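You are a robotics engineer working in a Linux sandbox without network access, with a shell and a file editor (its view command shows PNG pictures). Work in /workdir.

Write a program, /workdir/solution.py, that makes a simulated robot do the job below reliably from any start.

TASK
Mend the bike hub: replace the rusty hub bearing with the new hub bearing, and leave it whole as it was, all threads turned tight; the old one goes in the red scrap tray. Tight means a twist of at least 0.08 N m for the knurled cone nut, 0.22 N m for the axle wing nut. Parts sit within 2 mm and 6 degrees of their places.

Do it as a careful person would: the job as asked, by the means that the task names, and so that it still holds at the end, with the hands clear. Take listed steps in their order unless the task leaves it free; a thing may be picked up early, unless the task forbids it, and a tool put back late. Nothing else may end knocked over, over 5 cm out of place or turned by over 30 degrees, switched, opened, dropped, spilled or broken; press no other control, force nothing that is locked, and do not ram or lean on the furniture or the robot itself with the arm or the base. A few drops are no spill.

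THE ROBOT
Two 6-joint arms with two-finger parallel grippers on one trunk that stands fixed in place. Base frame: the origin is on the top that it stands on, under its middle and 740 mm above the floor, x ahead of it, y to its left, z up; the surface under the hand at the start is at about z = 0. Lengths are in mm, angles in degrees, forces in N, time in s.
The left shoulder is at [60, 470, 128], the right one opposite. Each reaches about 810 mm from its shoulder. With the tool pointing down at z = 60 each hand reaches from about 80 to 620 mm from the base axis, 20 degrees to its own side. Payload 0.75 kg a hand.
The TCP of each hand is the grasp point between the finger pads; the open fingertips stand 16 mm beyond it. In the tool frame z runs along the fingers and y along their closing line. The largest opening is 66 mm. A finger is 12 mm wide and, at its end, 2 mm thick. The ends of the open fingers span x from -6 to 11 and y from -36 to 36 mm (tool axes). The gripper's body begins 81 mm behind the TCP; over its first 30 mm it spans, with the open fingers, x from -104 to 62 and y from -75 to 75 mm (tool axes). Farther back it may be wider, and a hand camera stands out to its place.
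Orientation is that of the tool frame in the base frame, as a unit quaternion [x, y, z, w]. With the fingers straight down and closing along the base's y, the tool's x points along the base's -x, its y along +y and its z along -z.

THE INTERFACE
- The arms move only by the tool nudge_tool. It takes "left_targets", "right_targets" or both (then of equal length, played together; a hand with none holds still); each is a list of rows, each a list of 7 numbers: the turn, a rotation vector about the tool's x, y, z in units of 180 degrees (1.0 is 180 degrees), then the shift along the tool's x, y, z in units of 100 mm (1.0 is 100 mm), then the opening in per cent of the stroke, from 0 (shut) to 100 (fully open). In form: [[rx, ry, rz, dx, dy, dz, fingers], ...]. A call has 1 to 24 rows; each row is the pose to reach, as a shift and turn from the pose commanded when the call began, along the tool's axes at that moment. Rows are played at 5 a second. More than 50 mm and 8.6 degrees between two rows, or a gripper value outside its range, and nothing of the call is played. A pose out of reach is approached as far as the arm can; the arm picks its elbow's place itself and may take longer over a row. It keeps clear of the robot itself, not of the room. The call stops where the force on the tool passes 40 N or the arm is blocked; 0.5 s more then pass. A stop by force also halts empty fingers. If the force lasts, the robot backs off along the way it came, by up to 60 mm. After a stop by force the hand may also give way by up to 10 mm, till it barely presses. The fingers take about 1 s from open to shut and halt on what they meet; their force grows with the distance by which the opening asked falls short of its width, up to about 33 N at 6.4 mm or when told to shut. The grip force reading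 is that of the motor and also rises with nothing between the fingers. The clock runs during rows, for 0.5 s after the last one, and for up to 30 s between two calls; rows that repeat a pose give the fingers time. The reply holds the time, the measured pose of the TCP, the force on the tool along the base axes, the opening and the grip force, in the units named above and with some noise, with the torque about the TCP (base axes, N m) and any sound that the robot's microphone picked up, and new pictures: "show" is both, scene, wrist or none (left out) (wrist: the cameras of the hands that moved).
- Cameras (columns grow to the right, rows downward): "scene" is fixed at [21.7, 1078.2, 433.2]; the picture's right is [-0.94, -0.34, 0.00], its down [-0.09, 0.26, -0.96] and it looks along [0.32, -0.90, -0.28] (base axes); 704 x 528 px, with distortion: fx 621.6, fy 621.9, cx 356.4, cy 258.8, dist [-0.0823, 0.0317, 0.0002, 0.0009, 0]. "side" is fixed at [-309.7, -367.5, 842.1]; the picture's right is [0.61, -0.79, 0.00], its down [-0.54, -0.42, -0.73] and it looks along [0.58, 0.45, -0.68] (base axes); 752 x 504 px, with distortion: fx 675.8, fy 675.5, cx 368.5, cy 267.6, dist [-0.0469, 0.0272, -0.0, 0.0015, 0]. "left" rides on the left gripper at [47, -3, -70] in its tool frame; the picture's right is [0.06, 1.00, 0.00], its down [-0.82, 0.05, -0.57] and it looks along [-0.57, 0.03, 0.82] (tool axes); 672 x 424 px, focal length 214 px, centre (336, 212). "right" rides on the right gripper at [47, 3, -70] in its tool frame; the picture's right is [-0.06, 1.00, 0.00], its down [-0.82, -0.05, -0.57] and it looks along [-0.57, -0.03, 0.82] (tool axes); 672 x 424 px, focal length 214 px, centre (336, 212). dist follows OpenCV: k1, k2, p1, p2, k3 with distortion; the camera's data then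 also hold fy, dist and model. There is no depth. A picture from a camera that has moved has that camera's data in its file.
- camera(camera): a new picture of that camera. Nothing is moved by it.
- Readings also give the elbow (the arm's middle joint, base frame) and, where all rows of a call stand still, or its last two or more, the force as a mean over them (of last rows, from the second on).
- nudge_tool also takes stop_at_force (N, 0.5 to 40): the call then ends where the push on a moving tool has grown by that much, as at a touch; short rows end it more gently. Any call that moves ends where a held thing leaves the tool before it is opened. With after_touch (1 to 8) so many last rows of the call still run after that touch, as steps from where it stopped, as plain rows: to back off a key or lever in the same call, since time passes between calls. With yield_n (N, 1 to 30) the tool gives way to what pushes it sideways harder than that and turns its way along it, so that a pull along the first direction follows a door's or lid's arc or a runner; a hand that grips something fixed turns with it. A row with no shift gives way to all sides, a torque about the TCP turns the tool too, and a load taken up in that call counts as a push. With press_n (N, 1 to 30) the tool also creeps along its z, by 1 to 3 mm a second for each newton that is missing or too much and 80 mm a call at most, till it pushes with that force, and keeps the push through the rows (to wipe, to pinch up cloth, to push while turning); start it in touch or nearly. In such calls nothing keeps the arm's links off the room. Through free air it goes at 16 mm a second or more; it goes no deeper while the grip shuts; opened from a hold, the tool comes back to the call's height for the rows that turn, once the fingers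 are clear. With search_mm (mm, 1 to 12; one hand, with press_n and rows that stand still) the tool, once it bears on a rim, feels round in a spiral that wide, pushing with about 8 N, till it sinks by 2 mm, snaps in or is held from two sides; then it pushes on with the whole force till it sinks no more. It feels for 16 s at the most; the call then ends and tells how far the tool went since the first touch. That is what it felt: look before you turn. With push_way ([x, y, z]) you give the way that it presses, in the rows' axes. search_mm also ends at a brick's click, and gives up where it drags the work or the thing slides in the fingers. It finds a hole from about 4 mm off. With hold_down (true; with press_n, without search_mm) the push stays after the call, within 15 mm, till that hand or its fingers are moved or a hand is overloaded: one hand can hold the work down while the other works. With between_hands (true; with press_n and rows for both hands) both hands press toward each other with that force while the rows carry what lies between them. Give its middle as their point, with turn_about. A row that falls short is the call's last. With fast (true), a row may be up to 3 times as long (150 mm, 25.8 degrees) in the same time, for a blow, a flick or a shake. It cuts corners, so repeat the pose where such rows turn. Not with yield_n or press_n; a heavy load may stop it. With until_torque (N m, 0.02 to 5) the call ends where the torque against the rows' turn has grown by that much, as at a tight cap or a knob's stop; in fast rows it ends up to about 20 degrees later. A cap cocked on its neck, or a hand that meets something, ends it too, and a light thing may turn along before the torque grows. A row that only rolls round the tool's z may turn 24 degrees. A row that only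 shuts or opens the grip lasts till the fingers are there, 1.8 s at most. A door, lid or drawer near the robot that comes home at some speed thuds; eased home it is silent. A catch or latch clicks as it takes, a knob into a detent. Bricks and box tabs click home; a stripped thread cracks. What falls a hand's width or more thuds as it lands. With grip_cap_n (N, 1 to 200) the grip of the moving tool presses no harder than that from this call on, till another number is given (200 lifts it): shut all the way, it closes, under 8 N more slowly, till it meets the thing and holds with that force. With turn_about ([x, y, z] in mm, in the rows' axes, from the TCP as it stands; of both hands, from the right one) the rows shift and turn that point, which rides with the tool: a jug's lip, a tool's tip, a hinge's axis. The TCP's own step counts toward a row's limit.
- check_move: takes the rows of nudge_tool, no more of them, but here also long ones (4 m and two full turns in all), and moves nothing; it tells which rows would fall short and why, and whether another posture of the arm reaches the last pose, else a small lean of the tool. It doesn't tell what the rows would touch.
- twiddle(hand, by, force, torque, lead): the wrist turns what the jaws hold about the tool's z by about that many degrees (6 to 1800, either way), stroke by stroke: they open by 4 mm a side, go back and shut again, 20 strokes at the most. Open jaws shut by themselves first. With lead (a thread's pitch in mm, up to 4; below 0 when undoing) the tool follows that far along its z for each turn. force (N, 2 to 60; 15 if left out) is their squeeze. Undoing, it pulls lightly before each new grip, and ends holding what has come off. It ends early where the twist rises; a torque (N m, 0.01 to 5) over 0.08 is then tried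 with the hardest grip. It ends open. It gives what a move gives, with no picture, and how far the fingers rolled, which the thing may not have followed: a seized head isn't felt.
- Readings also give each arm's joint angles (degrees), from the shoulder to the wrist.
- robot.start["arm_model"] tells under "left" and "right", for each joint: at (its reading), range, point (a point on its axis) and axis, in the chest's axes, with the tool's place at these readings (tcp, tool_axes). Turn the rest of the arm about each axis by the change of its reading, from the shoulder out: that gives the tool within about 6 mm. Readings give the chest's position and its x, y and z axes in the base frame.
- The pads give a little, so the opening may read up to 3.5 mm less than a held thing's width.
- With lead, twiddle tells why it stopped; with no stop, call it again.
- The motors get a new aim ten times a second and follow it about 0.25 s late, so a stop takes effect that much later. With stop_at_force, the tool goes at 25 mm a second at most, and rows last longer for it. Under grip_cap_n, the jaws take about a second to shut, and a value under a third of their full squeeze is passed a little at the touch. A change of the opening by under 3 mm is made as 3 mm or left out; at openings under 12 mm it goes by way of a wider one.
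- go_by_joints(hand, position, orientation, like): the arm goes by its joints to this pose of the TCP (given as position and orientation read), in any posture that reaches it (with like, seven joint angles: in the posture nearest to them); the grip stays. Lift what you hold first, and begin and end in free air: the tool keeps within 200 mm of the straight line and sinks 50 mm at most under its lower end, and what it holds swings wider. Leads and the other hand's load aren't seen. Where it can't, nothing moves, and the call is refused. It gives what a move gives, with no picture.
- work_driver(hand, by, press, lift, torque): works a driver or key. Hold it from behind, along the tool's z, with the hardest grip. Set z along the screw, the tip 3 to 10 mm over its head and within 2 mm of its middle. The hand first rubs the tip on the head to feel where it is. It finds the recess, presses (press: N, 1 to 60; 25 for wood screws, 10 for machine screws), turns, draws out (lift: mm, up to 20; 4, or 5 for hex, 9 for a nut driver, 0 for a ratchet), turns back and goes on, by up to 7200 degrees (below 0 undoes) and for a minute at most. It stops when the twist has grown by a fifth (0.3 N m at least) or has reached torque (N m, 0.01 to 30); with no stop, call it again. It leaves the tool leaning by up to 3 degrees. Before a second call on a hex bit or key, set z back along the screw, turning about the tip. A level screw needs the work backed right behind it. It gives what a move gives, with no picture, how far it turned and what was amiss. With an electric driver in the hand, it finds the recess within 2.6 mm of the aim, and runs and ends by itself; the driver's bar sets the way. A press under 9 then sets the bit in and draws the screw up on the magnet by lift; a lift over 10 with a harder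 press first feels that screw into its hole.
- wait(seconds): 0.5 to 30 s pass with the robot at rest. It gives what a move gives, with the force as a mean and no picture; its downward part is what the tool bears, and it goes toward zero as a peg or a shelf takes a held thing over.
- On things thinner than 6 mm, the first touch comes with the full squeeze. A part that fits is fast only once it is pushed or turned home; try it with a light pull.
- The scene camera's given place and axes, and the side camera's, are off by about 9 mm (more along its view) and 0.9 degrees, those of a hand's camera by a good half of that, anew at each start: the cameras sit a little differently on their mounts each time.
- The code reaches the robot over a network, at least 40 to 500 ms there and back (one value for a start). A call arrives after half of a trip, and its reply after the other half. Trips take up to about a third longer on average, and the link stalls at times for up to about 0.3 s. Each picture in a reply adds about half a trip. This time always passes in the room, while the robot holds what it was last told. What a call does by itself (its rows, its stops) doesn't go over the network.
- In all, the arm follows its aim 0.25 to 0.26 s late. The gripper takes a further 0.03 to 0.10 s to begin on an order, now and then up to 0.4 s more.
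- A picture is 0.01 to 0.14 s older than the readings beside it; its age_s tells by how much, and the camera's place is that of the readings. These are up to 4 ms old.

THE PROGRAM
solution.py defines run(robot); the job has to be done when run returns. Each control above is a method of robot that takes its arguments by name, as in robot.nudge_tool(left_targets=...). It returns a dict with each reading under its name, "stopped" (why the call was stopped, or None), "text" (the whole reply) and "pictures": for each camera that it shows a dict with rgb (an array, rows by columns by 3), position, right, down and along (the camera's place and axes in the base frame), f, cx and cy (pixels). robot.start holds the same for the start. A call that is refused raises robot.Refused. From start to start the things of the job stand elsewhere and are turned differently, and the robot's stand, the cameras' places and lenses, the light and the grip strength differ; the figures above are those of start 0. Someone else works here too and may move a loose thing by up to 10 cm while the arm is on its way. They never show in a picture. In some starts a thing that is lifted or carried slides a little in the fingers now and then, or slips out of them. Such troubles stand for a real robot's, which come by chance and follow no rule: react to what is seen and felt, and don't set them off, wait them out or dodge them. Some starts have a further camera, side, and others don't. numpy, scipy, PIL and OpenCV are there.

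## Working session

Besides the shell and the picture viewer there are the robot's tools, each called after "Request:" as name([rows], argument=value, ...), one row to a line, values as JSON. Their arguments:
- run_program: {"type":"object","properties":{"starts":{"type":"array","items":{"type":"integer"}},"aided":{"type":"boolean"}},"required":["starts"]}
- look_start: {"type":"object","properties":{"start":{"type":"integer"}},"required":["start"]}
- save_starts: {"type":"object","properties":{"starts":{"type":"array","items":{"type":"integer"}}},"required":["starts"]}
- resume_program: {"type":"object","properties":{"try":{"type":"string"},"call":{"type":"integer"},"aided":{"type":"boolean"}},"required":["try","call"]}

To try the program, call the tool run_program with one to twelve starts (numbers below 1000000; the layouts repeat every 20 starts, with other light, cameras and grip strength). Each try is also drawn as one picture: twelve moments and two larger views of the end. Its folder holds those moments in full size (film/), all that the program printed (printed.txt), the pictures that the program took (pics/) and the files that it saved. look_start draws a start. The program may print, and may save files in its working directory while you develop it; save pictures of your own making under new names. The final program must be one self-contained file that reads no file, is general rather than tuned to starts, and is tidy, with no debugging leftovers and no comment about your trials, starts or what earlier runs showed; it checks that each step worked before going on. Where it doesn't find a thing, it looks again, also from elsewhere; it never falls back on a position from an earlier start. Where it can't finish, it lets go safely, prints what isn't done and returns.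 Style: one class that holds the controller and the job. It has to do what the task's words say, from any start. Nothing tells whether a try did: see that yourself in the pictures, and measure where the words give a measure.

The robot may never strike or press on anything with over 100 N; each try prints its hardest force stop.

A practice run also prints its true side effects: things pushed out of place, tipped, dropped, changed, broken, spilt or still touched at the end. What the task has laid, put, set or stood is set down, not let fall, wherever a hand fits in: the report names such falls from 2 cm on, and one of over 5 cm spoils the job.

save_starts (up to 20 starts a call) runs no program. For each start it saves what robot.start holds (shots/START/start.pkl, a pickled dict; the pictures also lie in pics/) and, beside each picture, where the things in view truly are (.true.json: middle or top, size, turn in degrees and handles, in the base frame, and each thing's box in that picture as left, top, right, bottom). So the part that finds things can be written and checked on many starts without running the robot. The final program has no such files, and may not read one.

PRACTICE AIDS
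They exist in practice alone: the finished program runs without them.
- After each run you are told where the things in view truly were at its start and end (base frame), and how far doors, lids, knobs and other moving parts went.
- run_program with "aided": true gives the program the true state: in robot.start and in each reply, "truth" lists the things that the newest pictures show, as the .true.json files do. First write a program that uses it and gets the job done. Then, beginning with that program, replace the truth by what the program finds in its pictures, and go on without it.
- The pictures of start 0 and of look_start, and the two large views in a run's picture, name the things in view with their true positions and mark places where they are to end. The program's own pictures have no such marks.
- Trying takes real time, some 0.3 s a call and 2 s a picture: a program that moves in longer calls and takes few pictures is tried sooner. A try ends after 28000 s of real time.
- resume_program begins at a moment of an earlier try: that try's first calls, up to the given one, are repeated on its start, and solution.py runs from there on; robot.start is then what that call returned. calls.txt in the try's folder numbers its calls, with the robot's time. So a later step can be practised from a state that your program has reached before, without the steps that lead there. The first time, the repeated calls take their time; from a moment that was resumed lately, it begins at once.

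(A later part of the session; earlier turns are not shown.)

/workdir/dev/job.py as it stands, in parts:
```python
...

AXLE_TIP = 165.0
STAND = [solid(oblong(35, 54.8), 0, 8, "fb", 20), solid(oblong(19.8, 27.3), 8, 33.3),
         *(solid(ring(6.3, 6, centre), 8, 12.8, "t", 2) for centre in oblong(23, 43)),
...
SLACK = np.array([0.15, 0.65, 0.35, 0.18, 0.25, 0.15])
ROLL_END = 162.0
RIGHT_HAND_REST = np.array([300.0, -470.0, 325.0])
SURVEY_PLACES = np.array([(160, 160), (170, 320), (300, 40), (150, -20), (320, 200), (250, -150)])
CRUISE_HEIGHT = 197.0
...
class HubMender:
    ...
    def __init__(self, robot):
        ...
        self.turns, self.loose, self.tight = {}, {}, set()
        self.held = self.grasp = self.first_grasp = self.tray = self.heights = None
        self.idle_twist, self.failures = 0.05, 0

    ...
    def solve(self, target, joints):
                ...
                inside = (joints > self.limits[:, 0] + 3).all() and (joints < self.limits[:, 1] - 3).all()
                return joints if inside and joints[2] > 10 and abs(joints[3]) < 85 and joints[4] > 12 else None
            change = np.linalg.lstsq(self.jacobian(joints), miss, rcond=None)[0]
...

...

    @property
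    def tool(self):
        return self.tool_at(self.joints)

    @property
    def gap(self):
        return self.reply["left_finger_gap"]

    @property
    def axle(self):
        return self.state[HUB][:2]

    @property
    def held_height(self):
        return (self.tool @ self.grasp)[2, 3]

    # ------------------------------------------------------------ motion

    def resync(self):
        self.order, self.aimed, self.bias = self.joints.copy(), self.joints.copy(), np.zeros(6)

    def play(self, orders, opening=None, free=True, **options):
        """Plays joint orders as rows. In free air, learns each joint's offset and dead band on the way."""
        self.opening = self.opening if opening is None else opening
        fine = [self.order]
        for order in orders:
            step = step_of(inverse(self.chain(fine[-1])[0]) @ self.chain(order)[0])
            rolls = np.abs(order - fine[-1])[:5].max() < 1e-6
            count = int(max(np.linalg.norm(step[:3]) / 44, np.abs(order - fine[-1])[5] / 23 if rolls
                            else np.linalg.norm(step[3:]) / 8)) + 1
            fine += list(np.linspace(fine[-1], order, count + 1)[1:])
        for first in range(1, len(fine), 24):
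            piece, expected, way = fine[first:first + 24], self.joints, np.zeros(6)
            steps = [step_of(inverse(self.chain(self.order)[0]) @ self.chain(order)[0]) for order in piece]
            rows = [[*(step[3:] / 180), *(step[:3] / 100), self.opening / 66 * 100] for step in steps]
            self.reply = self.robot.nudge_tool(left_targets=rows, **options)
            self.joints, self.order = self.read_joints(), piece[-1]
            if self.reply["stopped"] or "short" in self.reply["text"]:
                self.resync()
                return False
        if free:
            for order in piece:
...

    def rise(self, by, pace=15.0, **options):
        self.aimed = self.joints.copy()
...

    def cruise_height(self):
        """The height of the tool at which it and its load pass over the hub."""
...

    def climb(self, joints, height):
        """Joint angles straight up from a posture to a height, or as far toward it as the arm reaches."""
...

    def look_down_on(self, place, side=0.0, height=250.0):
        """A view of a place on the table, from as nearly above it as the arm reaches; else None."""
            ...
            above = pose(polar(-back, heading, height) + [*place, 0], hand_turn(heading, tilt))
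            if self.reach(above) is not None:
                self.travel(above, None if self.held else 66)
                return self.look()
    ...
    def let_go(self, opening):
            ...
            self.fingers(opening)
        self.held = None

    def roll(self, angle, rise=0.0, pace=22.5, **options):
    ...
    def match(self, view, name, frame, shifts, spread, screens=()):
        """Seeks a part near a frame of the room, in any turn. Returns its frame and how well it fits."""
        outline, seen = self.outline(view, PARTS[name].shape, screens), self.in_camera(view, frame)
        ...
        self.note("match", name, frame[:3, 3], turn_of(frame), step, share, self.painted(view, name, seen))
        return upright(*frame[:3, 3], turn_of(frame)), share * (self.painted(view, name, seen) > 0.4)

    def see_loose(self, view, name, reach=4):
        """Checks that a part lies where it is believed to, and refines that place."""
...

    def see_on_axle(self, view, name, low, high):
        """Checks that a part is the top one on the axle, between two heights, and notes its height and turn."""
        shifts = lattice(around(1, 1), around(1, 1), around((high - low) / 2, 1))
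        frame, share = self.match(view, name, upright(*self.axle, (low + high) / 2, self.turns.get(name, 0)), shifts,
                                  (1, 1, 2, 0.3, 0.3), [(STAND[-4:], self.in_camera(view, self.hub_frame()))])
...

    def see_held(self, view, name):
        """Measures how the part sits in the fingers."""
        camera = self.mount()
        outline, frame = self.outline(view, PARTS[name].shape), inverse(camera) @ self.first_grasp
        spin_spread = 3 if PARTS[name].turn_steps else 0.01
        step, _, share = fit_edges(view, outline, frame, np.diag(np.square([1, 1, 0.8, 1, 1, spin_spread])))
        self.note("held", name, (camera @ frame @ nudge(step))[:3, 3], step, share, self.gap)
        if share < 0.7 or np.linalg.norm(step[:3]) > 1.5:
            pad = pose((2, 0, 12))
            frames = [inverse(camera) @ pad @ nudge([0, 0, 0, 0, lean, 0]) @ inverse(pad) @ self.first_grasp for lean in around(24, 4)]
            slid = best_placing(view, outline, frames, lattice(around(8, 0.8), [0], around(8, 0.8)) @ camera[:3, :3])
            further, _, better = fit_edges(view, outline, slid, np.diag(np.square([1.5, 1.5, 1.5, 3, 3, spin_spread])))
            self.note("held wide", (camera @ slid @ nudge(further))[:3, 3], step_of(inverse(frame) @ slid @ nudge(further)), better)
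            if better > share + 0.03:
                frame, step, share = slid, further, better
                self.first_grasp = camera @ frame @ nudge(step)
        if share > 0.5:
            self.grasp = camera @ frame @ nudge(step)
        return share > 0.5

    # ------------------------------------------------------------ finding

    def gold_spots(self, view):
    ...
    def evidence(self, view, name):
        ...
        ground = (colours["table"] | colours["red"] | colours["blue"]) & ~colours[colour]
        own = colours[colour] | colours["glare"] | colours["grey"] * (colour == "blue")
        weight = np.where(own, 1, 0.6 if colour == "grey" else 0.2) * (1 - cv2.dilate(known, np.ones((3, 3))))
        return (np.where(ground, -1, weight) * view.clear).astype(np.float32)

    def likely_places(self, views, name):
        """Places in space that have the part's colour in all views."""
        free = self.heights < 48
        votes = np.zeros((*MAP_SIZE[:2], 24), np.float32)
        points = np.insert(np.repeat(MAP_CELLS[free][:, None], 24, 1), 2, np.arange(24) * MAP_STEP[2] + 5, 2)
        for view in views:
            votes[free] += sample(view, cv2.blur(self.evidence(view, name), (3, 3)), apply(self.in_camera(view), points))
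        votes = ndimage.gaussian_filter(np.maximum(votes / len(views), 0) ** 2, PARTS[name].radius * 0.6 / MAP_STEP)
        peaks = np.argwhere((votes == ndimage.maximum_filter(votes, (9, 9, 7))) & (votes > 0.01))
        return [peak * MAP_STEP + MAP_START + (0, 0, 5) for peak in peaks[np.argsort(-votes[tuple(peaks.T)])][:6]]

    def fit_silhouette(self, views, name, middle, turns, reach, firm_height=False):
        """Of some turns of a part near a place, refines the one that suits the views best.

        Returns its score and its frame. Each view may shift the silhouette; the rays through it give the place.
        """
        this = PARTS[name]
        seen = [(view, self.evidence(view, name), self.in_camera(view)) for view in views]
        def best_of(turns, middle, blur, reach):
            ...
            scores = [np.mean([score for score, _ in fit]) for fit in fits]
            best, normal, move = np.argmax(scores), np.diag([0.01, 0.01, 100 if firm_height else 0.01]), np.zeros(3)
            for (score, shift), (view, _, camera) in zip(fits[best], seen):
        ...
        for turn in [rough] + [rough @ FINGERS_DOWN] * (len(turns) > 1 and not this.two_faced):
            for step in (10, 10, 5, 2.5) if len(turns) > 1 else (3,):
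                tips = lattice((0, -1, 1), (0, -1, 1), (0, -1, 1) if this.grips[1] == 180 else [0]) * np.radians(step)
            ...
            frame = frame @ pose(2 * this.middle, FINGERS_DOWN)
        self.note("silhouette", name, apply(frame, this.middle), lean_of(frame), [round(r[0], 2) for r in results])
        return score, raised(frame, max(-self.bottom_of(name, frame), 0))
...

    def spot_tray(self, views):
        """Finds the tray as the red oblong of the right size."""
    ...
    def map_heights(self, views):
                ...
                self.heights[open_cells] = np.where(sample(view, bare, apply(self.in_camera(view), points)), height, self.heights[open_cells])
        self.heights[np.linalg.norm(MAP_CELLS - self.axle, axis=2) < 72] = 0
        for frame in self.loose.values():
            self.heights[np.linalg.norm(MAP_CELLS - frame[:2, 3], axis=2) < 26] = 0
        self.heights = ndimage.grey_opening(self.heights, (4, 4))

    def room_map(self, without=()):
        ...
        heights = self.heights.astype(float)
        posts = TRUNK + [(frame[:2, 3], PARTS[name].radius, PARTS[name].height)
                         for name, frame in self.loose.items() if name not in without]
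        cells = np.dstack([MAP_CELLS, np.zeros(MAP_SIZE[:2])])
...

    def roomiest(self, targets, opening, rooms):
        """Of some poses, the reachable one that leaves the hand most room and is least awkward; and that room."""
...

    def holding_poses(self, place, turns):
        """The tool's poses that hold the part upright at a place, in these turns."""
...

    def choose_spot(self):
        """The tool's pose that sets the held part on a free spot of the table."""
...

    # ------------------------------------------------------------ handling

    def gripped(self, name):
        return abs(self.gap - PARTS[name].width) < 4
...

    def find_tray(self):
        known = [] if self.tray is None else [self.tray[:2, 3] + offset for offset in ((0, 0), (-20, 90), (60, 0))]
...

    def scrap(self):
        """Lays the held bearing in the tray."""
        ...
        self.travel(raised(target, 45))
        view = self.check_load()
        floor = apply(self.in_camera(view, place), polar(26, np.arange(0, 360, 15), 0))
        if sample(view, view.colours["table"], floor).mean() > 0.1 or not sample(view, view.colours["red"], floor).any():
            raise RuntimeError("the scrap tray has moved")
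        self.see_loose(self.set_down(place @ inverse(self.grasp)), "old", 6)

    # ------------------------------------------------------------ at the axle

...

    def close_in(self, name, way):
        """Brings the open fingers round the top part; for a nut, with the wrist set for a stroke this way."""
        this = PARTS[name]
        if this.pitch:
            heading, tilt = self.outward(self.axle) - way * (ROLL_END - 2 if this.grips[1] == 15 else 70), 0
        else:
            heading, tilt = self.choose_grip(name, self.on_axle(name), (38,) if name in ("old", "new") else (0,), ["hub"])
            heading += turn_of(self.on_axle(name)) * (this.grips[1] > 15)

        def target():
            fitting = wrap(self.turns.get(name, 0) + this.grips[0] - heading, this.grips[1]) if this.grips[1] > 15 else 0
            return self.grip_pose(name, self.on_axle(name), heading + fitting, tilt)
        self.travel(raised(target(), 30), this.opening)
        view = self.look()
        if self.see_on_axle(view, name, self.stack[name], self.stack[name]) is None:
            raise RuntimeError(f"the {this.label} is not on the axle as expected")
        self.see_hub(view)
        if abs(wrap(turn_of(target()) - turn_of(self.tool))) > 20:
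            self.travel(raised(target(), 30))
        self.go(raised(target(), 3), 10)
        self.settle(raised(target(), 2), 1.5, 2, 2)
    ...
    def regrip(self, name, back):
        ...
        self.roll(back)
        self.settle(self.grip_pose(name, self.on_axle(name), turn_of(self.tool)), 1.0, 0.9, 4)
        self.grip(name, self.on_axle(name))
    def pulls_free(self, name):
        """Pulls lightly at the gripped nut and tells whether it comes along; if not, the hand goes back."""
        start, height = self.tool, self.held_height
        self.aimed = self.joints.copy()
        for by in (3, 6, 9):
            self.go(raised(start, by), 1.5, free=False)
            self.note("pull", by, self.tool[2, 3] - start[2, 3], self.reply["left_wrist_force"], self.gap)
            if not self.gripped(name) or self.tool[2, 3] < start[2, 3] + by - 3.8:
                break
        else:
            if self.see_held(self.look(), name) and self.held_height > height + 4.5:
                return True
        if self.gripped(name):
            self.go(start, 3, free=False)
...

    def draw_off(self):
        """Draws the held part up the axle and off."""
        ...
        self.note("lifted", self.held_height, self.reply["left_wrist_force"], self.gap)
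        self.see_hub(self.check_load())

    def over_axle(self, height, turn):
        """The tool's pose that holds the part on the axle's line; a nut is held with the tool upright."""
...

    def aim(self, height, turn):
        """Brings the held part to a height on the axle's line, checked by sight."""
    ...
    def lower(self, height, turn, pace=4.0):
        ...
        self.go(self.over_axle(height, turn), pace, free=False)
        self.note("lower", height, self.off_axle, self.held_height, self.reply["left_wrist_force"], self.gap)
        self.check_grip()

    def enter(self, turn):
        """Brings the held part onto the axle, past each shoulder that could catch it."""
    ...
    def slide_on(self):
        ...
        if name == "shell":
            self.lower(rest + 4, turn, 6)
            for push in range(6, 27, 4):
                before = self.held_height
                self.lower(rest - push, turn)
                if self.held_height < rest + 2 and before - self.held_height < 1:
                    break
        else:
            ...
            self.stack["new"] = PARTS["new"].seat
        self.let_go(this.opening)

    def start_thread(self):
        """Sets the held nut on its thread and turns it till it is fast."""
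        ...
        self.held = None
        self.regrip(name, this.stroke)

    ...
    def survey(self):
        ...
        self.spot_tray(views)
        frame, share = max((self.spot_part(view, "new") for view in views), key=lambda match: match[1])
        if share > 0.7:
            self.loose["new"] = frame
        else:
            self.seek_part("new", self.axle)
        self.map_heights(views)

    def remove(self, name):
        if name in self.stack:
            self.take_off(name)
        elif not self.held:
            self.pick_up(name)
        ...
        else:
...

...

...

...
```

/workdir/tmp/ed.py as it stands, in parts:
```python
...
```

View /workdir/tmp/a.png

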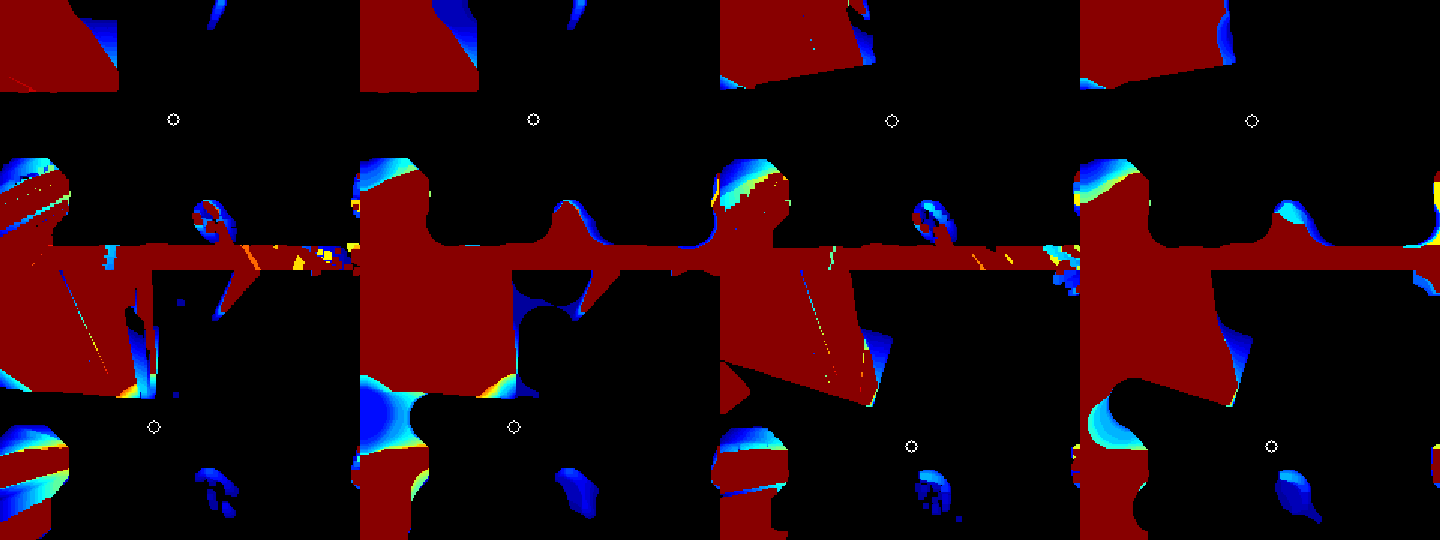

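```bash
cd /workdir; cat > tmp/e2.py <<'EOF'
import sys; sys.path.insert(0,'/workdir/tmp')
from ed import Ed
with Ed() as e:
    # ---- search
    e.rep('''        own = colours[colour] | colours["glare"] | colours["grey"] * (colour == "blue")
''','''        own = colours[colour] | (colours["grey"] | colours["glare"]) * (colour in ("grey", "blue"))
''')
    e.between('    def likely_places(self','    def fit_silhouette','''    def likely_places(self, views, name):
        """Patches of the part's colour and size on which all views agree, on the table or on the hub."""
        this, levels = PARTS[name], np.arange(24) * MAP_STEP[2] + 5
        on_hub = np.linalg.norm(MAP_CELLS - self.axle, axis=2) < 45
        possible = (self.heights < 48)[..., None] & (on_hub[..., None] | (levels < 46))
        points, votes = np.argwhere(possible) * MAP_STEP + MAP_START + UP * 5, np.zeros(possible.shape, np.float32)
        for view in views:
            evidence, seen = self.evidence(view, name), apply(self.in_camera(view), points)
            sizes = np.geomspace(2, 32, 5)
            size = np.abs(np.log(0.6 * this.radius * view.f / np.maximum(seen[:, 2:], 1) / sizes)).argmin(1)
            for index, blur in enumerate(sizes):
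                patches = np.subtract(*(cv2.GaussianBlur(evidence, (0, 0), blur * wider) for wider in (1, 2.2)))
                votes[tuple(np.argwhere(possible)[size == index].T)] += sample(view, patches, seen[size == index])
        peaks = np.argwhere((votes == ndimage.maximum_filter(votes, (9, 9, 5))) & (votes > 0.1 * len(views)))
        return peaks[np.argsort(-votes[tuple(peaks.T)])][:6] * MAP_STEP + MAP_START + UP * 5

''')
    e.rep('''        self.note("silhouette", name, apply(frame, this.middle), lean_of(frame), [round(r[0], 2) for r in results])''',
          '''        self.note("silhouette", name, apply(frame, this.middle), lean_of(frame), np.array([r[0] for r in results]))''')
    e.rep('''    def spot_tray(self''','''    def look_closely(self, name, place):
        """Slanting views of a place from three sides."""
        views, rooms = [], self.room_map()
        for side in (-110, 0, 110):
            turns = [hand_turn(self.outward(place) + side + aside, tilt) for aside in around(45, 15) for tilt in (10, 25, 40)]
            targets = [pose(place + UP * 12 - turn[:, 2] * (50 + PARTS[name].height / 2), turn) for turn in turns]
            target, room = self.roomiest(targets, 66, rooms, [0.2 * abs(tilt_of(target) - 30) for target in targets])
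            if room > 8:
                self.travel(target, 66)
                views.append(self.look())
        return views

    def identify(self, name, place):
        """Looks closely at a place; if the part is there, notes how it lies."""
        this, views = PARTS[name], self.look_closely(name, place)
        if len(views) < 2:
            return False
        score, frame = self.fit_silhouette(views, name, place, all_turns(this), 18)
        if score < 0.42:
            return False
        self.loose[name] = frame
        if tilt_of(frame) < 15:
            height = frame[2, 3] if lean_of(frame) < 90 else max(self.bottom_of(name, frame), 0)
            self.loose[name] = upright(*apply(frame, this.middle)[:2], height, turn_of(frame))
            if not self.see_loose(views[-1], name, 5, 0.6 if lean_of(frame) < 6 else 0.75):
                self.loose[name] = frame
        return True

    def find_part(self, name, near):
        """Seeks a part, however it lies: first near a place, then all over the table."""
        self.loose.pop(name, None)
        views = []
        for stations in ([(near, side) for side in (-110, 0, 110)], [(place, 0) for place in SURVEY_PLACES]):
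            views += filter(None, [self.look_down_on(place, side) for place, side in stations])
            for score, frame in self.spot_part(views, name)[:2] if views else ():
                if score > 0.2 and self.identify(name, apply(frame, PARTS[name].middle)):
                    return
        raise RuntimeError(f"the {PARTS[name].label} was not found")

    def spot_tray(self''')
    e.between('    def see_loose(self','    def see_on_axle','''    def see_loose(self, view, name, reach=4, least=0.6):
        """Checks that a part lies where it is believed to, and refines that place."""
        frame = self.loose[name]
        if lean_of(frame) > 0.1:
            fit, frame = self.fit_silhouette([view], name, apply(frame, PARTS[name].middle), [frame[:3, :3]], reach)
            found = fit > 0.3
        else:
            fit, frame = self.match(view, name, frame, flat_grid(reach, 0.8), (2, 2, 1, 0.3, 0.3))
            found = fit > least
        if found:
            self.loose[name] = frame
        return found

''')
    e.rep('''        return upright(*frame[:3, 3], turn_of(frame)), share * (self.painted(view, name, seen) > 0.4)''',
          '''        return share * (self.painted(view, name, seen) > 0.4), upright(*frame[:3, 3], turn_of(frame))''')
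    e.rep('''Returns its frame and how well it fits.''','''Returns how well it fits and its frame.''')
    e.rep('''        frame, share = self.match(view, name, upright(*self.axle''','''        share, frame = self.match(view, name, upright(*self.axle''')
    e.rep('''turns, reach, firm_height=False):''','''turns, reach):''')
    e.rep('''100 if firm_height else 0.01]''','''100 if len(views) == 1 else 0.01]''')
    e.rep('''for step in (10, 10, 5, 2.5) if len(turns) > 1 else (3,):''','''for step in (10, 10, 5, 2.5) if len(turns) > 1 else (0,):''')
    e.between('    def see_held(self','    # ------------------------------------------------------------ finding','''    def see_held(self, view, name):
        """Measures how the part sits in the fingers; if it is not where it was, seeks it where it may have slid."""
        camera = self.mount()
        outline, frame = self.outline(view, PARTS[name].shape), inverse(camera) @ self.first_grasp
        spin_spread = 3 if PARTS[name].turn_steps else 0.01
        step, _, share = fit_edges(view, outline, frame, np.diag(np.square([1, 1, 0.8, 1, 1, spin_spread])))
        self.note("held", name, (camera @ frame @ nudge(step))[:3, 3], step, share, self.gap)
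        if share < 0.72 or np.linalg.norm(step[:3]) > 1.5:
            pad = pose((2, 0, 12))
            frames = [inverse(camera) @ pad @ nudge([0, 0, 0, 0, lean, 0]) @ inverse(pad) @ self.first_grasp for lean in around(24, 4)]
            frames = [frame for frame in frames if inverse(frame)[2, 3] > PARTS[name].height + 14] or [frame]
            slid = best_placing(view, outline, frames, lattice(around(8, 0.8), [0], around(8, 0.8)) @ camera[:3, :3])
            further, _, better = fit_edges(view, outline, slid, np.diag(np.square([1.5, 1.5, 1.5, 1.5, 1.5, spin_spread])))
            self.note("held wide", (camera @ slid @ nudge(further))[:3, 3], step_of(inverse(frame) @ slid @ nudge(further)), better)
            if better > max(share + 0.14, 0.65):
                frame, step, share = slid, further, better
                self.first_grasp = camera @ frame @ nudge(step)
        if share > 0.5:
            self.grasp = camera @ frame @ nudge(step)
        return share > 0.5

''')
    # ---- map
    e.rep('''        self.heights[np.linalg.norm(MAP_CELLS - self.axle, axis=2) < 72] = 0
        for frame in self.loose.values():
            self.heights[np.linalg.norm(MAP_CELLS - frame[:2, 3], axis=2) < 26] = 0
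        self.heights = ndimage.grey_opening(self.heights, (4, 4))
''','''        self.clear_map(self.axle, 72)

    def clear_map(self, place, radius):
        """Takes a known thing out of the map of heights."""
        self.heights = ndimage.grey_opening(self.heights * (np.linalg.norm(MAP_CELLS - place, axis=2) > radius), (4, 4))

    def raise_overhangs(self):
        """What adjoins a tall thing may be its overhang, and so counts as tall; the trunk has its own model."""
        labels, _ = ndimage.label((self.heights > 0) & (np.linalg.norm(MAP_CELLS, axis=2) > 75))
        self.heights[np.isin(labels, labels[(self.heights > 200) & (labels > 0)])] = self.heights.max()
''')
    e.rep('''        posts = TRUNK + [(frame[:2, 3], PARTS[name].radius, PARTS[name].height)
                         for name, frame in self.loose.items() if name not in without]''',
'''        posts = TRUNK + [(frame[:2, 3], PARTS[name].radius, frame[2, 3] + PARTS[name].height)
                         for name, frame in self.loose.items() if name not in without]''')
    e.between('    def roomiest(self','    def holding_poses','''    def roomiest(self, targets, opening, rooms, costs=None, moves=((0, 70),)):
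        """Of some poses, the reachable one that leaves the hand most room at least cost; and that room.

        The arm must also manage each of `moves` from there: a turn about the vertical and a rise.
        """
        points = [apply(upright(turn=turn), apply(target, hand_points(opening)) - target[:3, 3]) + target[:3, 3]
                  for target in targets for turn, _ in moves]
        room = np.reshape([min(self.room_at(rooms, hand).min(), 40 * (hand[:, 2].min() - 0.9)) for hand in points], (-1, len(moves))).min(1)
        rolls = np.array([wrap(turn_of(target) - self.outward(target[:3, 3]) - 100 * self.failures) for target in targets])
        costs = 0.02 * np.abs(rolls) + (0.25 * np.array([tilt_of(target) for target in targets]) if costs is None else costs)
        for index in np.argsort(costs - np.minimum(room, 20) - 2 * np.minimum(room, 8) - 10 * np.minimum(room, 2)):
            target = targets[index]
            joints = self.reach(target) if room[index] > -2.1 else None
            if joints is None or abs(joints[5]) > ROLL_END + 5 or joints[4] < 28:
                continue
            onward = [pose(target[:3, 3] + UP * rise, spin(turn) @ target[:3, :3]) for turn, rise in moves]
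            if all(self.solve(frame, joints) is not None for frame in onward) and self.route(target):
                return target, room[index]
        return None, -9

    def grip_pose(self, name, frame, heading, tilt=0.0):
        """The tool's pose for the usual grip; heading and tilt are counted in the part's frame."""
        turn = hand_turn(heading, tilt)
        pad = turn @ (0 if PARTS[name].pitch else 2, 0, 12 + min(PARTS[name].tip, 0) * 0.8)
        lowest = min((turn @ (x, 0, 16))[2] for x in (-2, 8))
        return frame @ pose((-pad[0], -pad[1], PARTS[name].tip - lowest), turn)

    def usual_grips(self, name, tilts):
        first, step = PARTS[name].grips
        return [self.grip_pose(name, np.eye(4), heading, tilt) for heading in range(first, first + 360, step) for tilt in tilts]

    @staticmethod
    def turning_grips(name):
        """Poses of the tool in the part's frame that pinch it from any side."""
        (height, offset, _), turns = PARTS[name].pinch, (90, 270) if PARTS[name].grips[1] == 180 else range(0, 360, 15)
        return [pose(UP * height, hand_turn(heading, tilt)) @ pose((-2.5, offset, -11))
                for heading in turns for tilt in range(-180, 180, 5)]

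    def choose_grip(self, name):
        """How to take a loose part so that it can be set upright: the tool's pose in its frame, and the gap."""
        this, frame = PARTS[name], self.loose[name]
        grips = [(grip, this.width) for grip in self.usual_grips(name, (0, 8, 15, 22, 28, 38, 46, -15, -28, -38, -44))]
        if lean_of(frame) > 0.1:
            grips += [(grip, this.pinch[2]) for grip in self.turning_grips(name)]
        grips = [(grip, width) for grip, width in grips if (frame @ grip)[2, 2] < -0.6]
        slants = np.array([180 - lean_of(grip) for grip, _ in grips])
        costs = 0.25 * slants + 2 * np.maximum(slants - 46, 0) + [8 * (width != this.width) + 4 * (grip[2, 0] > 0.01) for grip, width in grips]
        in_tray = self.tray is not None and (np.abs(apply(inverse(self.tray), frame[:3, 3])[:2]) < TRAY.half).all()
        rooms = self.room_map([name] + ["tray"] * bool(in_tray) + ["hub"] * bool(frame[2, 3] > 110))
        targets = [frame @ grip for grip, _ in grips]
        target, room = self.roomiest(targets, this.opening, rooms, costs)
        if target is None:
            raise RuntimeError(f"the {this.label} is out of reach")
        grip, width = next(choice for choice, other in zip(grips, targets) if other is target)
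        self.note("grip", name, turn_of(target), tilt_of(target), 180 - lean_of(grip), width, room)
        return grip, width

''')
    e.between('    def choose_spot(self','    # ------------------------------------------------------------ handling','''    def standing_poses(self, place, turns):
        """The tool's poses that set the held part down at a place, as upright as the hand's bulk allows."""
        for lean in range(0, 180, 3):
            leaning = pose(turn=rot(np.radians(lean) * unit(np.cross(-inverse(self.grasp)[:3, 2], UP))))
            leaning = raised(leaning, -self.bottom_of(self.held, leaning))
            hand = apply(leaning @ inverse(self.grasp), hand_points(self.gap))
            if hand[:-40, 2].min() > 6 and (leaning @ inverse(self.grasp))[2, 2] < -0.35:
                break
        leaning = raised(leaning, max(2 - hand[:, 2].min(), 0))
        return [upright(*place, turn) @ leaning @ inverse(self.grasp) for turn in turns]

    def choose_spot(self):
        """The tool's pose that sets the held part on a free spot of the table."""
        rooms, radius = self.room_map(), PARTS[self.held].radius
        spots = np.c_[lattice(around(320, 16), around(320, 16)) + self.axle, np.zeros(41 ** 2)]
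        room = np.minimum(self.room_at(rooms, spots) - radius, spots[:, 0])
        score = (np.minimum(room, 50) - 0.2 * np.maximum(np.linalg.norm(spots[:, :2] - self.axle, axis=1), 150)
                 - 0.2 * np.maximum(np.linalg.norm(spots[:, :2] - self.pivots[0][:2], axis=1), 460))
        if "new" in self.loose:
            score += 0.3 * np.minimum(np.linalg.norm(spots - self.loose["new"][:3, 3], axis=1), 130)
        stance = self.standing_poses((0, 0, 0), range(0, 360, 30))
        for index in [index for index in np.argsort(-score) if room[index] > 15][:150]:
            passage = np.linspace((*self.axle, CRUISE_HEIGHT), spots[index] + UP * CRUISE_HEIGHT, 12)[4:]
            if self.room_at(rooms, passage).min() > 20:
                target, clear = self.roomiest([pose(spots[index]) @ frame for frame in stance], PARTS[self.held].opening, rooms)
                if clear > 18:
                    return target
        raise RuntimeError("there is no free spot on the table")

''')
    # ---- motion
    e.rep('joints[2] > 10 and','joints[2] > 23 and')
    e.rep('''            steps = [step_of(inverse(self.chain(self.order)[0]) @ self.chain(order)[0]) for order in piece]
            rows = [[*(step[3:] / 180), *(step[:3] / 100), self.opening / 66 * 100] for step in steps]
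            self.reply = self.robot.nudge_tool(left_targets=rows, **options)
            self.joints, self.order = self.read_joints(), piece[-1]
            if self.reply["stopped"] or "short" in self.reply["text"]:
                self.resync()
                return False
''','''            self.reply = self.robot.nudge_tool(left_targets=self.rows(piece), **options)
            self.joints, self.order = self.read_joints(), piece[-1]
            stop = self.reply["stopped"] or ""
            if stop or "short" in self.reply["text"]:
                self.resync()
                if "torque" in stop or ("left the tool" in stop and not self.held):
                    return False
                raise RuntimeError(stop or "the arm fell short")
''')
    e.rep('''    def play(self, orders''','''    def rows(self, orders):
        steps = [step_of(inverse(self.chain(self.order)[0]) @ self.chain(order)[0]) for order in orders]
        return [[*(step[3:] / 180), *(step[:3] / 100), min(self.opening / 66, 1) * 100] for step in steps]

    def play(self, orders''')
    e.rep('''        """Plays joint orders as rows. In free air, learns each joint's offset and dead band on the way."""''',
'''        """Plays joint orders as rows; in free air, learns each joint's offset and dead band on the way.

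        Returns False where a nut's twist ends the move, or the fingers slide off a part that is still on the axle.
        """''')
    e.between('    def rise(self','    def cruise_height','''    def rise(self, by, pace=15.0):
        self.aimed = self.joints.copy()
        self.follow(self.climb(self.joints, self.tool[2, 3] + by, pace))

''')
    e.between('    def climb(self','    def look_down_on','''    def climb(self, joints, height, pace=30.0):
        """Joint angles straight up from a posture to a height, or as far toward it as the arm reaches."""
        path, frame = [joints], self.tool_at(joints)
        rise = height - frame[2, 3]
        for by in np.linspace(0, rise, int(rise / pace) + 2)[1:] if rise > 4 else ():
            joints = self.solve(raised(frame, by), path[-1])
            if joints is None:
                break
            path.append(joints)
        return path

    def route(self, target):
        """A path up, across and down to a pose, clear of tall things and of the robot itself; else None."""
        end, choices = self.reach(target), []
        for high in self.cruise_height() + np.array([0, 50, 110]) if end is not None else ():
            up, down = self.climb(self.joints, high), self.climb(end, high)
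            dense = [self.chain(joints)[0] for joints in np.linspace(up[-1], down[-1], 9)]
            steps = np.array([miss_of(*pair) for pair in zip(dense, dense[1:])]) / [36, 36, 36, 7.5, 7.5, 7.5]
            count = int(8 * np.linalg.norm(steps.reshape(-1, 3), axis=1).max()) + 1
            for bow in (0, 12, -12):
                way = np.linspace(up[-1], down[-1], count + 1)
                way[:, 0] += bow * np.sin(np.linspace(0, np.pi, count + 1))
                across = [self.climb(joints, high)[-1] for joints in way[1:-1]]
                room = [self.tall_room(joints) for joints in [up[-1], down[-1]] + across]
                choices.append((min(min(room) - min(*room[:2], 25), -3), up[1:] + across + down[::-1]))
                if choices[-1][0] == -3 and self.allowed(choices[-1][1]):
                    return choices[-1][1]
        tight = sorted((choice for choice in choices if choice[0] < -3), key=lambda choice: -choice[0])
        return next((path for _, path in tight if self.allowed(path)), None)

    def tall_room(self, joints):
        """How far the hand is from the tall things on the table."""
        if self.fixed_rooms is None:
            return np.inf
        points = apply(self.tool_at(joints), hand_points(66))
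        return self.room_at(self.fixed_rooms, points[points[:, 2] < MAP_STEP[2] * MAP_SIZE[2]]).min(initial=np.inf)

    def allowed(self, path):
        """Asks the robot whether it would follow a path; only the trunk can be in doubt."""
        if min(np.hypot(*self.tool_at(joints)[:2, 3]) for joints in path) > 190:
            return True
        return "short" not in self.robot.check_move(left_targets=self.rows(path[::-(len(path) // 24 + 1)][::-1]))["text"]

    def travel(self, target, opening=None):
        path = self.route(target)
        if path is None:
            raise RuntimeError("a pose is out of reach")
        self.aimed = self.joints.copy()
        self.follow(path, opening=opening)

''')
    e.rep('''            if self.reach(above) is not None:
                self.travel(above''','''            joints = self.reach(above)
            if joints is not None and self.tall_room(joints) > 10 and self.route(above):
                self.travel(above''')
    e.rep('''        self.held = self.grasp = self.first_grasp = self.tray = self.heights = None
        self.idle_twist, self.failures = 0.05, 0''','''        self.held = self.grasp = self.first_grasp = self.tray = self.heights = self.fixed_rooms = None
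        self.width, self.idle_twist, self.failures = 0.0, 0.05, 0''')
    # ---- handling
    e.between('    def gripped(self','    def find_tray','''    @property
    def gripped(self):
        return abs(self.gap - self.width) < 4.5

    @property
    def slant(self):
        """The angle between the fingers and the held part's axis."""
        return 180 - lean_of(self.grasp)

    def grip(self, name, frame, width=None):
        """Shuts the fingers on a part that stands at `frame`."""
        self.fingers(0)
        self.width = width or PARTS[name].width
        if width and self.gap > 0.6 * width:
            self.width = self.gap
        if not self.gripped:
            raise RuntimeError(f"the fingers missed the {PARTS[name].label}")
        self.note_grasp(frame)

    def note_grasp(self, frame):
        self.first_grasp = self.grasp = inverse(self.tool) @ frame
        if abs(self.grasp[1, 3]) < 4:
            self.grasp[1, 3] = 0

    def check_grip(self):
        if not self.gripped:
            raise RuntimeError(f"the {PARTS[self.held].label} slipped out")

    def check_load(self):
        """Looks, and makes sure that the part is still in the fingers. The view tells whether its seat there is known."""
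        view = self.look()
        self.check_grip()
        view.sure = abs(self.width - PARTS[self.held].width) < 4.5 and self.slant < 50 and self.see_held(view, self.held)
        return view

    def pick_up(self, name):
        """Takes a loose part, wherever it lies by now."""
        if name not in self.loose:
            self.find_part(name, self.tool[:2, 3])
        this, first = PARTS[name], self.loose[name]
        grip, width = self.choose_grip(name)

        def target():
            return (self.loose[name] if this.grips[1] > 15 else pose(self.loose[name][:3, 3], first[:3, :3])) @ grip
        self.travel(raised(target(), 35), this.opening if width == this.width else width + min(0.4 * width, 16))
        for height, reach in ((4, 9), (0, 4)):
            if not self.see_loose(self.look(), name, reach):
                raise RuntimeError(f"the {this.label} is not where it was")
            if height:
                self.go(raised(target(), height + 1), 10)
                self.settle(raised(target(), height), 1.5, 2, 2)
        self.settle(target(), 1.2, 0.8)
        self.grip(name, self.loose[name], width if lean_of(first) > 0.1 else None)
        self.held = name
        del self.loose[name]
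        self.rise(30, 10)
        return self.check_load().sure

    def set_down(self, target):
        """Lowers the held part till it stands, lets go and looks at it."""
        name, slant = self.held, self.slant
        self.go(raised(target, 8), 15)
        self.settle(raised(target, 6), 2.5, 3, 2)
        self.go(raised(target, -3.5), 4, free=False)
        self.check_grip()
        if self.tool[2, 3] > target[2, 3] + 9:
            raise RuntimeError(f"the {PARTS[name].label} met something on its way down")
        frame = self.tool @ self.grasp
        self.note("set down", name, frame[:3, 3], lean_of(frame), self.reply["left_wrist_force"])
        self.loose[name] = upright(*frame[:2, 3], max(self.bottom_of(name, target @ self.grasp), 0), turn_of(frame))
        self.let_go(PARTS[name].opening if slant < 50 else min(self.gap + 14, 66))
        if slant > 50:
            self.go(self.tool @ pose((0, 0, -45)), 6, free=False)
        self.rise(35)
        return self.look()

    def park(self):
        """Sets the held part on a free spot. One that was held askew is turned over in steps till it stands."""
        name = self.held
        for _ in range(4):
            target = self.choose_spot()
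            self.travel(raised(target, 40))
            self.check_load()
            place = target @ self.first_grasp
            choices = self.standing_poses((*apply(place, PARTS[name].middle)[:2], 0), range(0, 360, 3))
            if self.see_loose(self.set_down(min(choices, key=lambda frame: np.abs(miss_of(frame, target)[3:]).sum())), name, 6, 0.7):
                return
            self.find_part(name, place[:2, 3])
            if lean_of(self.loose[name]) < 0.1:
                return
            self.pick_up(name)
        raise RuntimeError(f"the {PARTS[name].label} does not come to stand")

''')
    e.between('    def scrap(self','    # ------------------------------------------------------------ at the axle','''    def in_tray(self, name):
        return (np.abs(apply(inverse(self.tray), self.loose[name][:3, 3])[:2]) < TRAY.half).all() and self.loose[name][2, 3] < 18

    def scrap(self):
        """Lays the held bearing in the tray."""
        self.find_tray()
        places = apply(self.tray, lattice((0, -25, 25), (0,), (TRAY.floor,)))
        targets = [target for place in places for target in self.standing_poses(place, range(0, 360, 15))]
        target, room = self.roomiest(targets, 40, self.room_map(["tray"]))
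        if target is None:
            raise RuntimeError("the scrap tray is out of reach")
        self.note("scrap", target[:3, 3], turn_of(target), room)
        place = target @ self.grasp
        self.travel(raised(target, 45))
        view = self.check_load()
        floor = apply(self.in_camera(view, place), polar(26, np.arange(0, 360, 15), 0))
        if sample(view, view.colours["table"], floor).mean() > 0.1 or not sample(view, view.colours["red"], floor).any():
            raise RuntimeError("the scrap tray has moved")
        if not self.see_loose(self.set_down(raised(target, place[2, 3] - (target @ self.grasp)[2, 3])), "old", 6, 0.45):
            self.find_part("old", place[:2, 3])
        if not self.in_tray("old"):
            raise RuntimeError("the rusty bearing is not in the tray")

''')
    # ---- at the axle
    e.between('    def close_in(self','        self.travel(raised(target(), 30), this.opening)','''    def close_in(self, name, way):
        """Brings the open fingers round the top part; for a nut, with the wrist set for a stroke this way."""
        this = PARTS[name]
        if this.pitch:
            heading, tilt = self.outward(self.axle) - way * (ROLL_END - 2 if this.grips[1] == 15 else 70), 0
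        else:
            bearing, rise = name in ("old", "new"), AXLE_TIP + 25 - self.stack[name]
            targets = [self.on_axle(name) @ grip for grip in self.usual_grips(name, (38, 32) if bearing else (0,))]
            moves = [(turn, by) for turn in ((-SWING, SWING) if bearing else (0,)) for by in (0, rise)]
            best, room = self.roomiest(targets, this.opening, self.room_map(["hub"]), [-0.4 * tilt_of(t) for t in targets], moves)
            if best is None:
                raise RuntimeError("the axle is out of reach")
            heading, tilt = turn_of(best), tilt_of(best)
            self.note("grip", name, heading, tilt, room)

        def target():
            frame = self.on_axle(name)
            fitting = wrap(turn_of(frame) + this.grips[0] - heading, this.grips[1]) if this.grips[1] > 15 else 0
            return self.grip_pose(name, pose(frame[:3, 3]), heading + fitting, tilt)
''')
    e.rep('self.settle(self.grip_pose(name, self.on_axle(name), turn_of(self.tool)), 1.0, 0.9, 4)','self.settle(self.grip_pose(name, pose(self.on_axle(name)[:3, 3]), turn_of(self.tool)), 1.0, 0.9, 4)')
    e.rep('''        start, height = self.tool, self.held_height
        self.aimed = self.joints.copy()
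        for by in (3, 6, 9):''','''        start, height = self.tool, self.held_height
        self.aimed, self.held = self.joints.copy(), None
        for by in (3, 6, 9):''')
    e.rep('''            if not self.gripped(name) or self.tool''','''            if not self.gripped or self.tool''')
    e.rep('''            if self.see_held(self.look(), name) and self.held_height > height + 4.5:
                return True
        if self.gripped(name):''','''            if self.see_held(self.look(), name) and self.gripped and self.held_height > height + 4.5:
                self.held = name
                return True
        if self.gripped:''')
    e.between('    def draw_off(self','    def over_axle','''    def twist_up(self):
        """Works a tight bearing up its journal, twisting it to and fro so that a light pull will do."""
        start, foot, height, climb = self.tool, upright(*self.axle), 9.0, 8.0
        self.aimed = self.joints.copy()
        for _ in range(40):
            if self.held_height > JOURNAL_TOP + 3:
                return
            path = [self.aimed]
            for step in range(1, 17):
                turn = SWING * (0, 0.5, 1, 0.5, 0, -0.5, -1, -0.5)[step % 8]
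                path += self.line(foot @ upright(z=height + climb * step / 16, turn=turn) @ inverse(foot) @ start, path[-1])[-1:]
            self.follow(path[1:], free=False)
            self.check_grip()
            pull, risen = -self.reply["left_wrist_force"][2], self.tool[2, 3] - start[2, 3]
            self.note("twist", risen, height + climb, climb, self.reply["left_wrist_force"])
            height = min(height + climb, risen + 14)
            climb = np.clip(climb * (1.5 if pull < 11 else 0.7 if pull > 16 else 1), 4, 24)
        raise RuntimeError(f"the {PARTS[self.held].label} is stuck")

    def draw_off(self):
        """Draws the held part up the axle and off."""
        if self.held in ("old", "new"):
            self.twist_up()
        self.aimed = self.joints.copy()
        self.go(pose((*self.axle, AXLE_TIP + 25) - self.tool[:3, :3] @ self.grasp[:3, 3], self.tool[:3, :3]), 8, free=False)
        self.note("lifted", self.held_height, self.reply["left_wrist_force"], self.gap)
        self.see_hub(self.check_load())

''')
    e.rep('AXLE_TIP = 165.0\n','AXLE_TIP, JOURNAL_TOP = 165.0, 138.0\n')
    e.rep('ROLL_END = 162.0\n','ROLL_END = 162.0\nSWING = 14.0\n')
    e.rep('''        self.see_hub(self.check_load())
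        self.settle(self.over_axle(height, turn), 0.7, 2, 4)''','''        view = self.check_load()
        if not (view.sure and self.fit_to_mount()):
            raise RuntimeError(f"the {PARTS[self.held].label} has shifted in the fingers")
        self.see_hub(view)
        self.settle(self.over_axle(height, turn), 0.7, 2, 4)''')
    e.rep('''    def aim(self''','''    def fit_to_mount(self):
        """Whether the grip lets the held part go on the axle."""
        this = PARTS[self.held]
        depth = this.tip - (apply(inverse(self.grasp), [(-2, 0, 16), (8, 0, 16)]))[:, 2].min()
        centred = np.hypot(*self.grasp[:2, 3]) < 2.5 and self.slant < 5
        return depth > -4.5 and (centred if this.pitch else self.slant < (50 if self.held == "new" else 25))

    def aim(self''')
    e.rep('''        self.note("lower", height, self.off_axle, self.held_height, self.reply["left_wrist_force"], self.gap)
''','''        self.note("lower", height, self.off_axle, self.held_height, self.reply["left_wrist_force"], self.gap)
        if self.held == "shell":
            self.stack["new"] = np.clip(self.held_height - 2, PARTS["new"].seat, self.stack["new"])
''')
    e.rep('''            self.lower(rest + 4, turn, 6)
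            for push in range(6, 27, 4):
                before = self.held_height
                self.lower(rest - push, turn)
                if self.held_height < rest + 2 and before - self.held_height < 1:
                    break''','''            self.lower(rest + 4, turn, 5)
            for push in range(6, 43, 4):
                before = self.held_height
                self.lower(rest - push, turn)
                if (self.held_height < rest + 2 and before - self.held_height < 1) or self.reply["left_wrist_force"][2] > 33:
                    break''')
    e.rep('''        self.held = None
        self.regrip(name, this.stroke)''','''        self.regrip(name, this.stroke)''')
    e.rep('''                self.let_go(this.opening)
                return
            back''','''                self.tight.add(name)
                self.let_go(this.opening)
                return
            back''')
    # ---- job
    e.rep('''        frame, share = max((self.spot_part(view, "new") for view in views), key=lambda match: match[1])
        if share > 0.7:
            self.loose["new"] = frame
        else:
            self.seek_part("new", self.axle)
        self.map_heights(views)
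''','''        self.map_heights(views)
        for _, frame in self.spot_part(views, "new")[:3]:
            fits = [self.match(view, "new", upright(*frame[:2, 3]), flat_grid(8, 1), (2, 2, 0.5, 0.3, 0.3)) for view in views]
            if max(share for share, _ in fits) > 0.7:
                self.loose["new"] = max(fits, key=lambda fit: fit[0])[1]
                break
        else:
            self.find_part("new", self.axle)
        self.clear_map(self.loose["new"][:2, 3], 26)
        self.raise_overhangs()
        self.fixed_rooms = self.room_map(["hub", "new"])
''')
    e.between('    def remove(self','def run(robot)','''    def remove(self, name):
        if name in self.stack:
            self.take_off(name)
        elif not self.held:
            self.pick_up(name)
        if name == "old":
            self.scrap()
        else:
            self.park()

    def install(self, name):
        this = PARTS[name]
        if name in self.stack and self.stack[name] > max(this.entry, this.rest) + 3:
            self.take_off(name)
        if name not in self.stack:
            sure = self.check_load().sure if self.held else self.pick_up(name)
            if not (sure and self.fit_to_mount()):
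                self.park()
                if not (self.pick_up(name) and self.fit_to_mount()):
                    raise RuntimeError(f"the {this.label} is not held as it should be")
            if this.pitch:
                self.start_thread()
            else:
                self.slide_on()
        elif this.pitch and name not in self.tight:
            self.close_in(name, -1)
            self.grip(name, self.on_axle(name))
        if this.pitch and name not in self.tight:
            self.screw_down(name)
        self.check_seat(name)

    def locate(self, name, near):
        """Finds a lost part, on the axle or anywhere else."""
        self.stack.pop(name, None)
        self.loose.pop(name, None)
        for side in (0, 70) if np.linalg.norm(near - self.axle) < 60 else ():
            view = self.look_at_hub(side, 25, 55, 215)
            self.see_hub(view, 4)
            height = self.see_on_axle(view, name, PARTS[name].seat, AXLE_TIP)
            if height is not None:
                self.stack[name] = max(height, PARTS[name].seat)
                return
        self.find_part(name, near)
        frame = self.loose[name]
        if lean_of(frame) < 0.1 and np.linalg.norm(frame[:2, 3] - self.axle) < 4:
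            self.stack[name], self.turns[name] = max(frame[2, 3], PARTS[name].seat), turn_of(self.loose.pop(name))

    def recover(self, name):
        """After a failed step: gets the hand clear and finds out where the part is."""
        if self.held and self.gripped:
            if np.linalg.norm(self.off_axle) > 10 or self.held_height > AXLE_TIP + 5:
                return self.rise(30)
            if not PARTS[name].pitch or self.pulls_free(name):
                return self.draw_off()
        if self.held or self.gap < self.opening - 4 or not self.opening:
            self.last_place = self.tool[:2, 3]
        elif name in self.loose or name in self.stack:
            self.last_place = self.loose[name][:2, 3] if name in self.loose else self.axle
        self.let_go(max(PARTS[name].opening, self.gap) if self.gap > 3 else 20)
        self.rise(40)
        self.locate(name, self.last_place)

    def attempt(self, step, name):
        for self.failures in range(8):
            try:
                if self.failures and name:
                    self.recover(name)
                return step(name) if name else step()
            except (RuntimeError, self.robot.Refused) as trouble:
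                self.note("TROUBLE", name, trouble)
                if self.failures == 7:
                    raise

    def mend(self):
        if not hasattr(self, "steps"):
            self.steps = [("survey", None)] + [("remove", name) for name in OVER_BEARING[::-1] + ["old"]] + [("install", name) for name in ["new"] + OVER_BEARING]
        while self.steps:
            self.attempt(getattr(self, self.steps[0][0]), self.steps[0][1])
            self.steps.pop(0)
        self.rise(70)


''')
    e.rep('self.width, self.idle_twist, self.failures = 0.0, 0.05, 0','self.width, self.idle_twist, self.failures, self.last_place = 0.0, 0.05, 0, None')
EOF
python3 tmp/e2.py && grep -n "gripped(\|seek_part" dev/job.py; python3 - <<'EOF'
import re
p='/workdir/dev/rig.py'; s=open(p).read()
s=s.replace("""        if d.get('heights') is not None""","""        d['fixed_rooms']=None if d.get('fixed_rooms') is None else 'yes'
        if d.get('heights') is not None""")
s=s.replace("s.robot=Spy(robot,n); s.resumed=True;","s.robot=Spy(robot,n); s.resumed=True; s.revive();")
s=s.replace("    def note(s,*a):","""    def revive(s):
        s.__dict__.setdefault('width',0); s.__dict__.setdefault('last_place',None)
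        if s.__dict__.get('fixed_rooms','old')=='old' and s.heights is not None: s.raise_overhangs()
        s.fixed_rooms=s.room_map(['hub']+list(s.loose)) if s.heights is not None else None
    def note(s,*a):""")
s=s.replace("c.views=[]; c.robot=SimpleNamespace(n=v['n'])","c.views=[]; c.robot=SimpleNamespace(n=v['n'],check_move=lambda **k:{'text':''}); c.revive()")
open(p,'w').write(s)
EOF
python3 tmp/t_sil.py
```

```text
1222:    def gripped(self):
032_start14 [[392.0, 244.0, 45.0], [436.0, 244.0, 29.0], [180.0, 84.0, 5.0], [336.0, 244.0, 37.0], [264.0, 100.0, 85.0], [36.0, 20.0, 37.0]] 0.6676530838012695
[202] silhouette sprocket [410.45 254.25  43.31] 79.63 [0.36 0.32]
[202] silhouette sprocket [462.24 248.95  13.2 ] 75.05 [0.36 0.38]
[202] silhouette sprocket [176.72  82.68  16.44] 64.53 [0.24 0.17]
[202] silhouette sprocket [354.92 241.17  29.14] 74.07 [0.24 0.23]
[202] silhouette sprocket [259.17  96.74  89.7 ] 47.10 [0.05 0.06]
[202] silhouette sprocket [37.31 12.17 28.71] 105.48 [0.16 0.14]
5.634230852127075
032_start19 [[252.0, 104.0, 173.0], [260.0, 100.0, 109.0], [404.0, 156.0, 37.0], [352.0, -104.0, 21.0], [448.0, 152.0, 37.0], [260.0, 100.0, 29.0]] 0.4033946990966797
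[170] silhouette cone [259.45  96.42 165.87] 43.56 [0.28 0.36]
[170] silhouette cone [269.81  93.58 116.42] 158.95 [0.07 0.07]
[170] silhouette cone [408.79 149.62  55.89] 99.90 [0.21 0.17]
[170] silhouette cone [ 337.33 -108.95   19.3 ] 112.83 [0.08 0.04]
[170] silhouette cone [452.52 151.86  31.54] 92.50 [0.24 0.22]
[170] silhouette cone [255.89 111.01  43.3 ] 62.23 [0.06 0.07]
2.8623039722442627
032_start11 [[204.0, 304.0, 13.0], [196.0, 308.0, 45.0], [236.0, 184.0, 37.0], [268.0, 140.0, 5.0], [20.0, 20.0, 5.0], [28.0, 32.0, 37.0]] 0.5556914806365967
[240] silhouette shell [200.63 305.6   25.26] 176.46 [0.58 0.53]
[240] silhouette shell [199.42 306.52  40.25] 7.07 [0.53 0.49]
[240] silhouette shell [266.48 150.86  11.73] 126.46 [0.33 0.36]
[240] silhouette shell [262.43 159.03  29.35] 143.16 [0.3  0.32]
[240] silhouette shell [22.06 15.99 21.06] 69.72 [0.35 0.35]
[240] silhouette shell [24.21 16.31 24.67] 87.50 [0.35 0.35]
6.060994625091553
```

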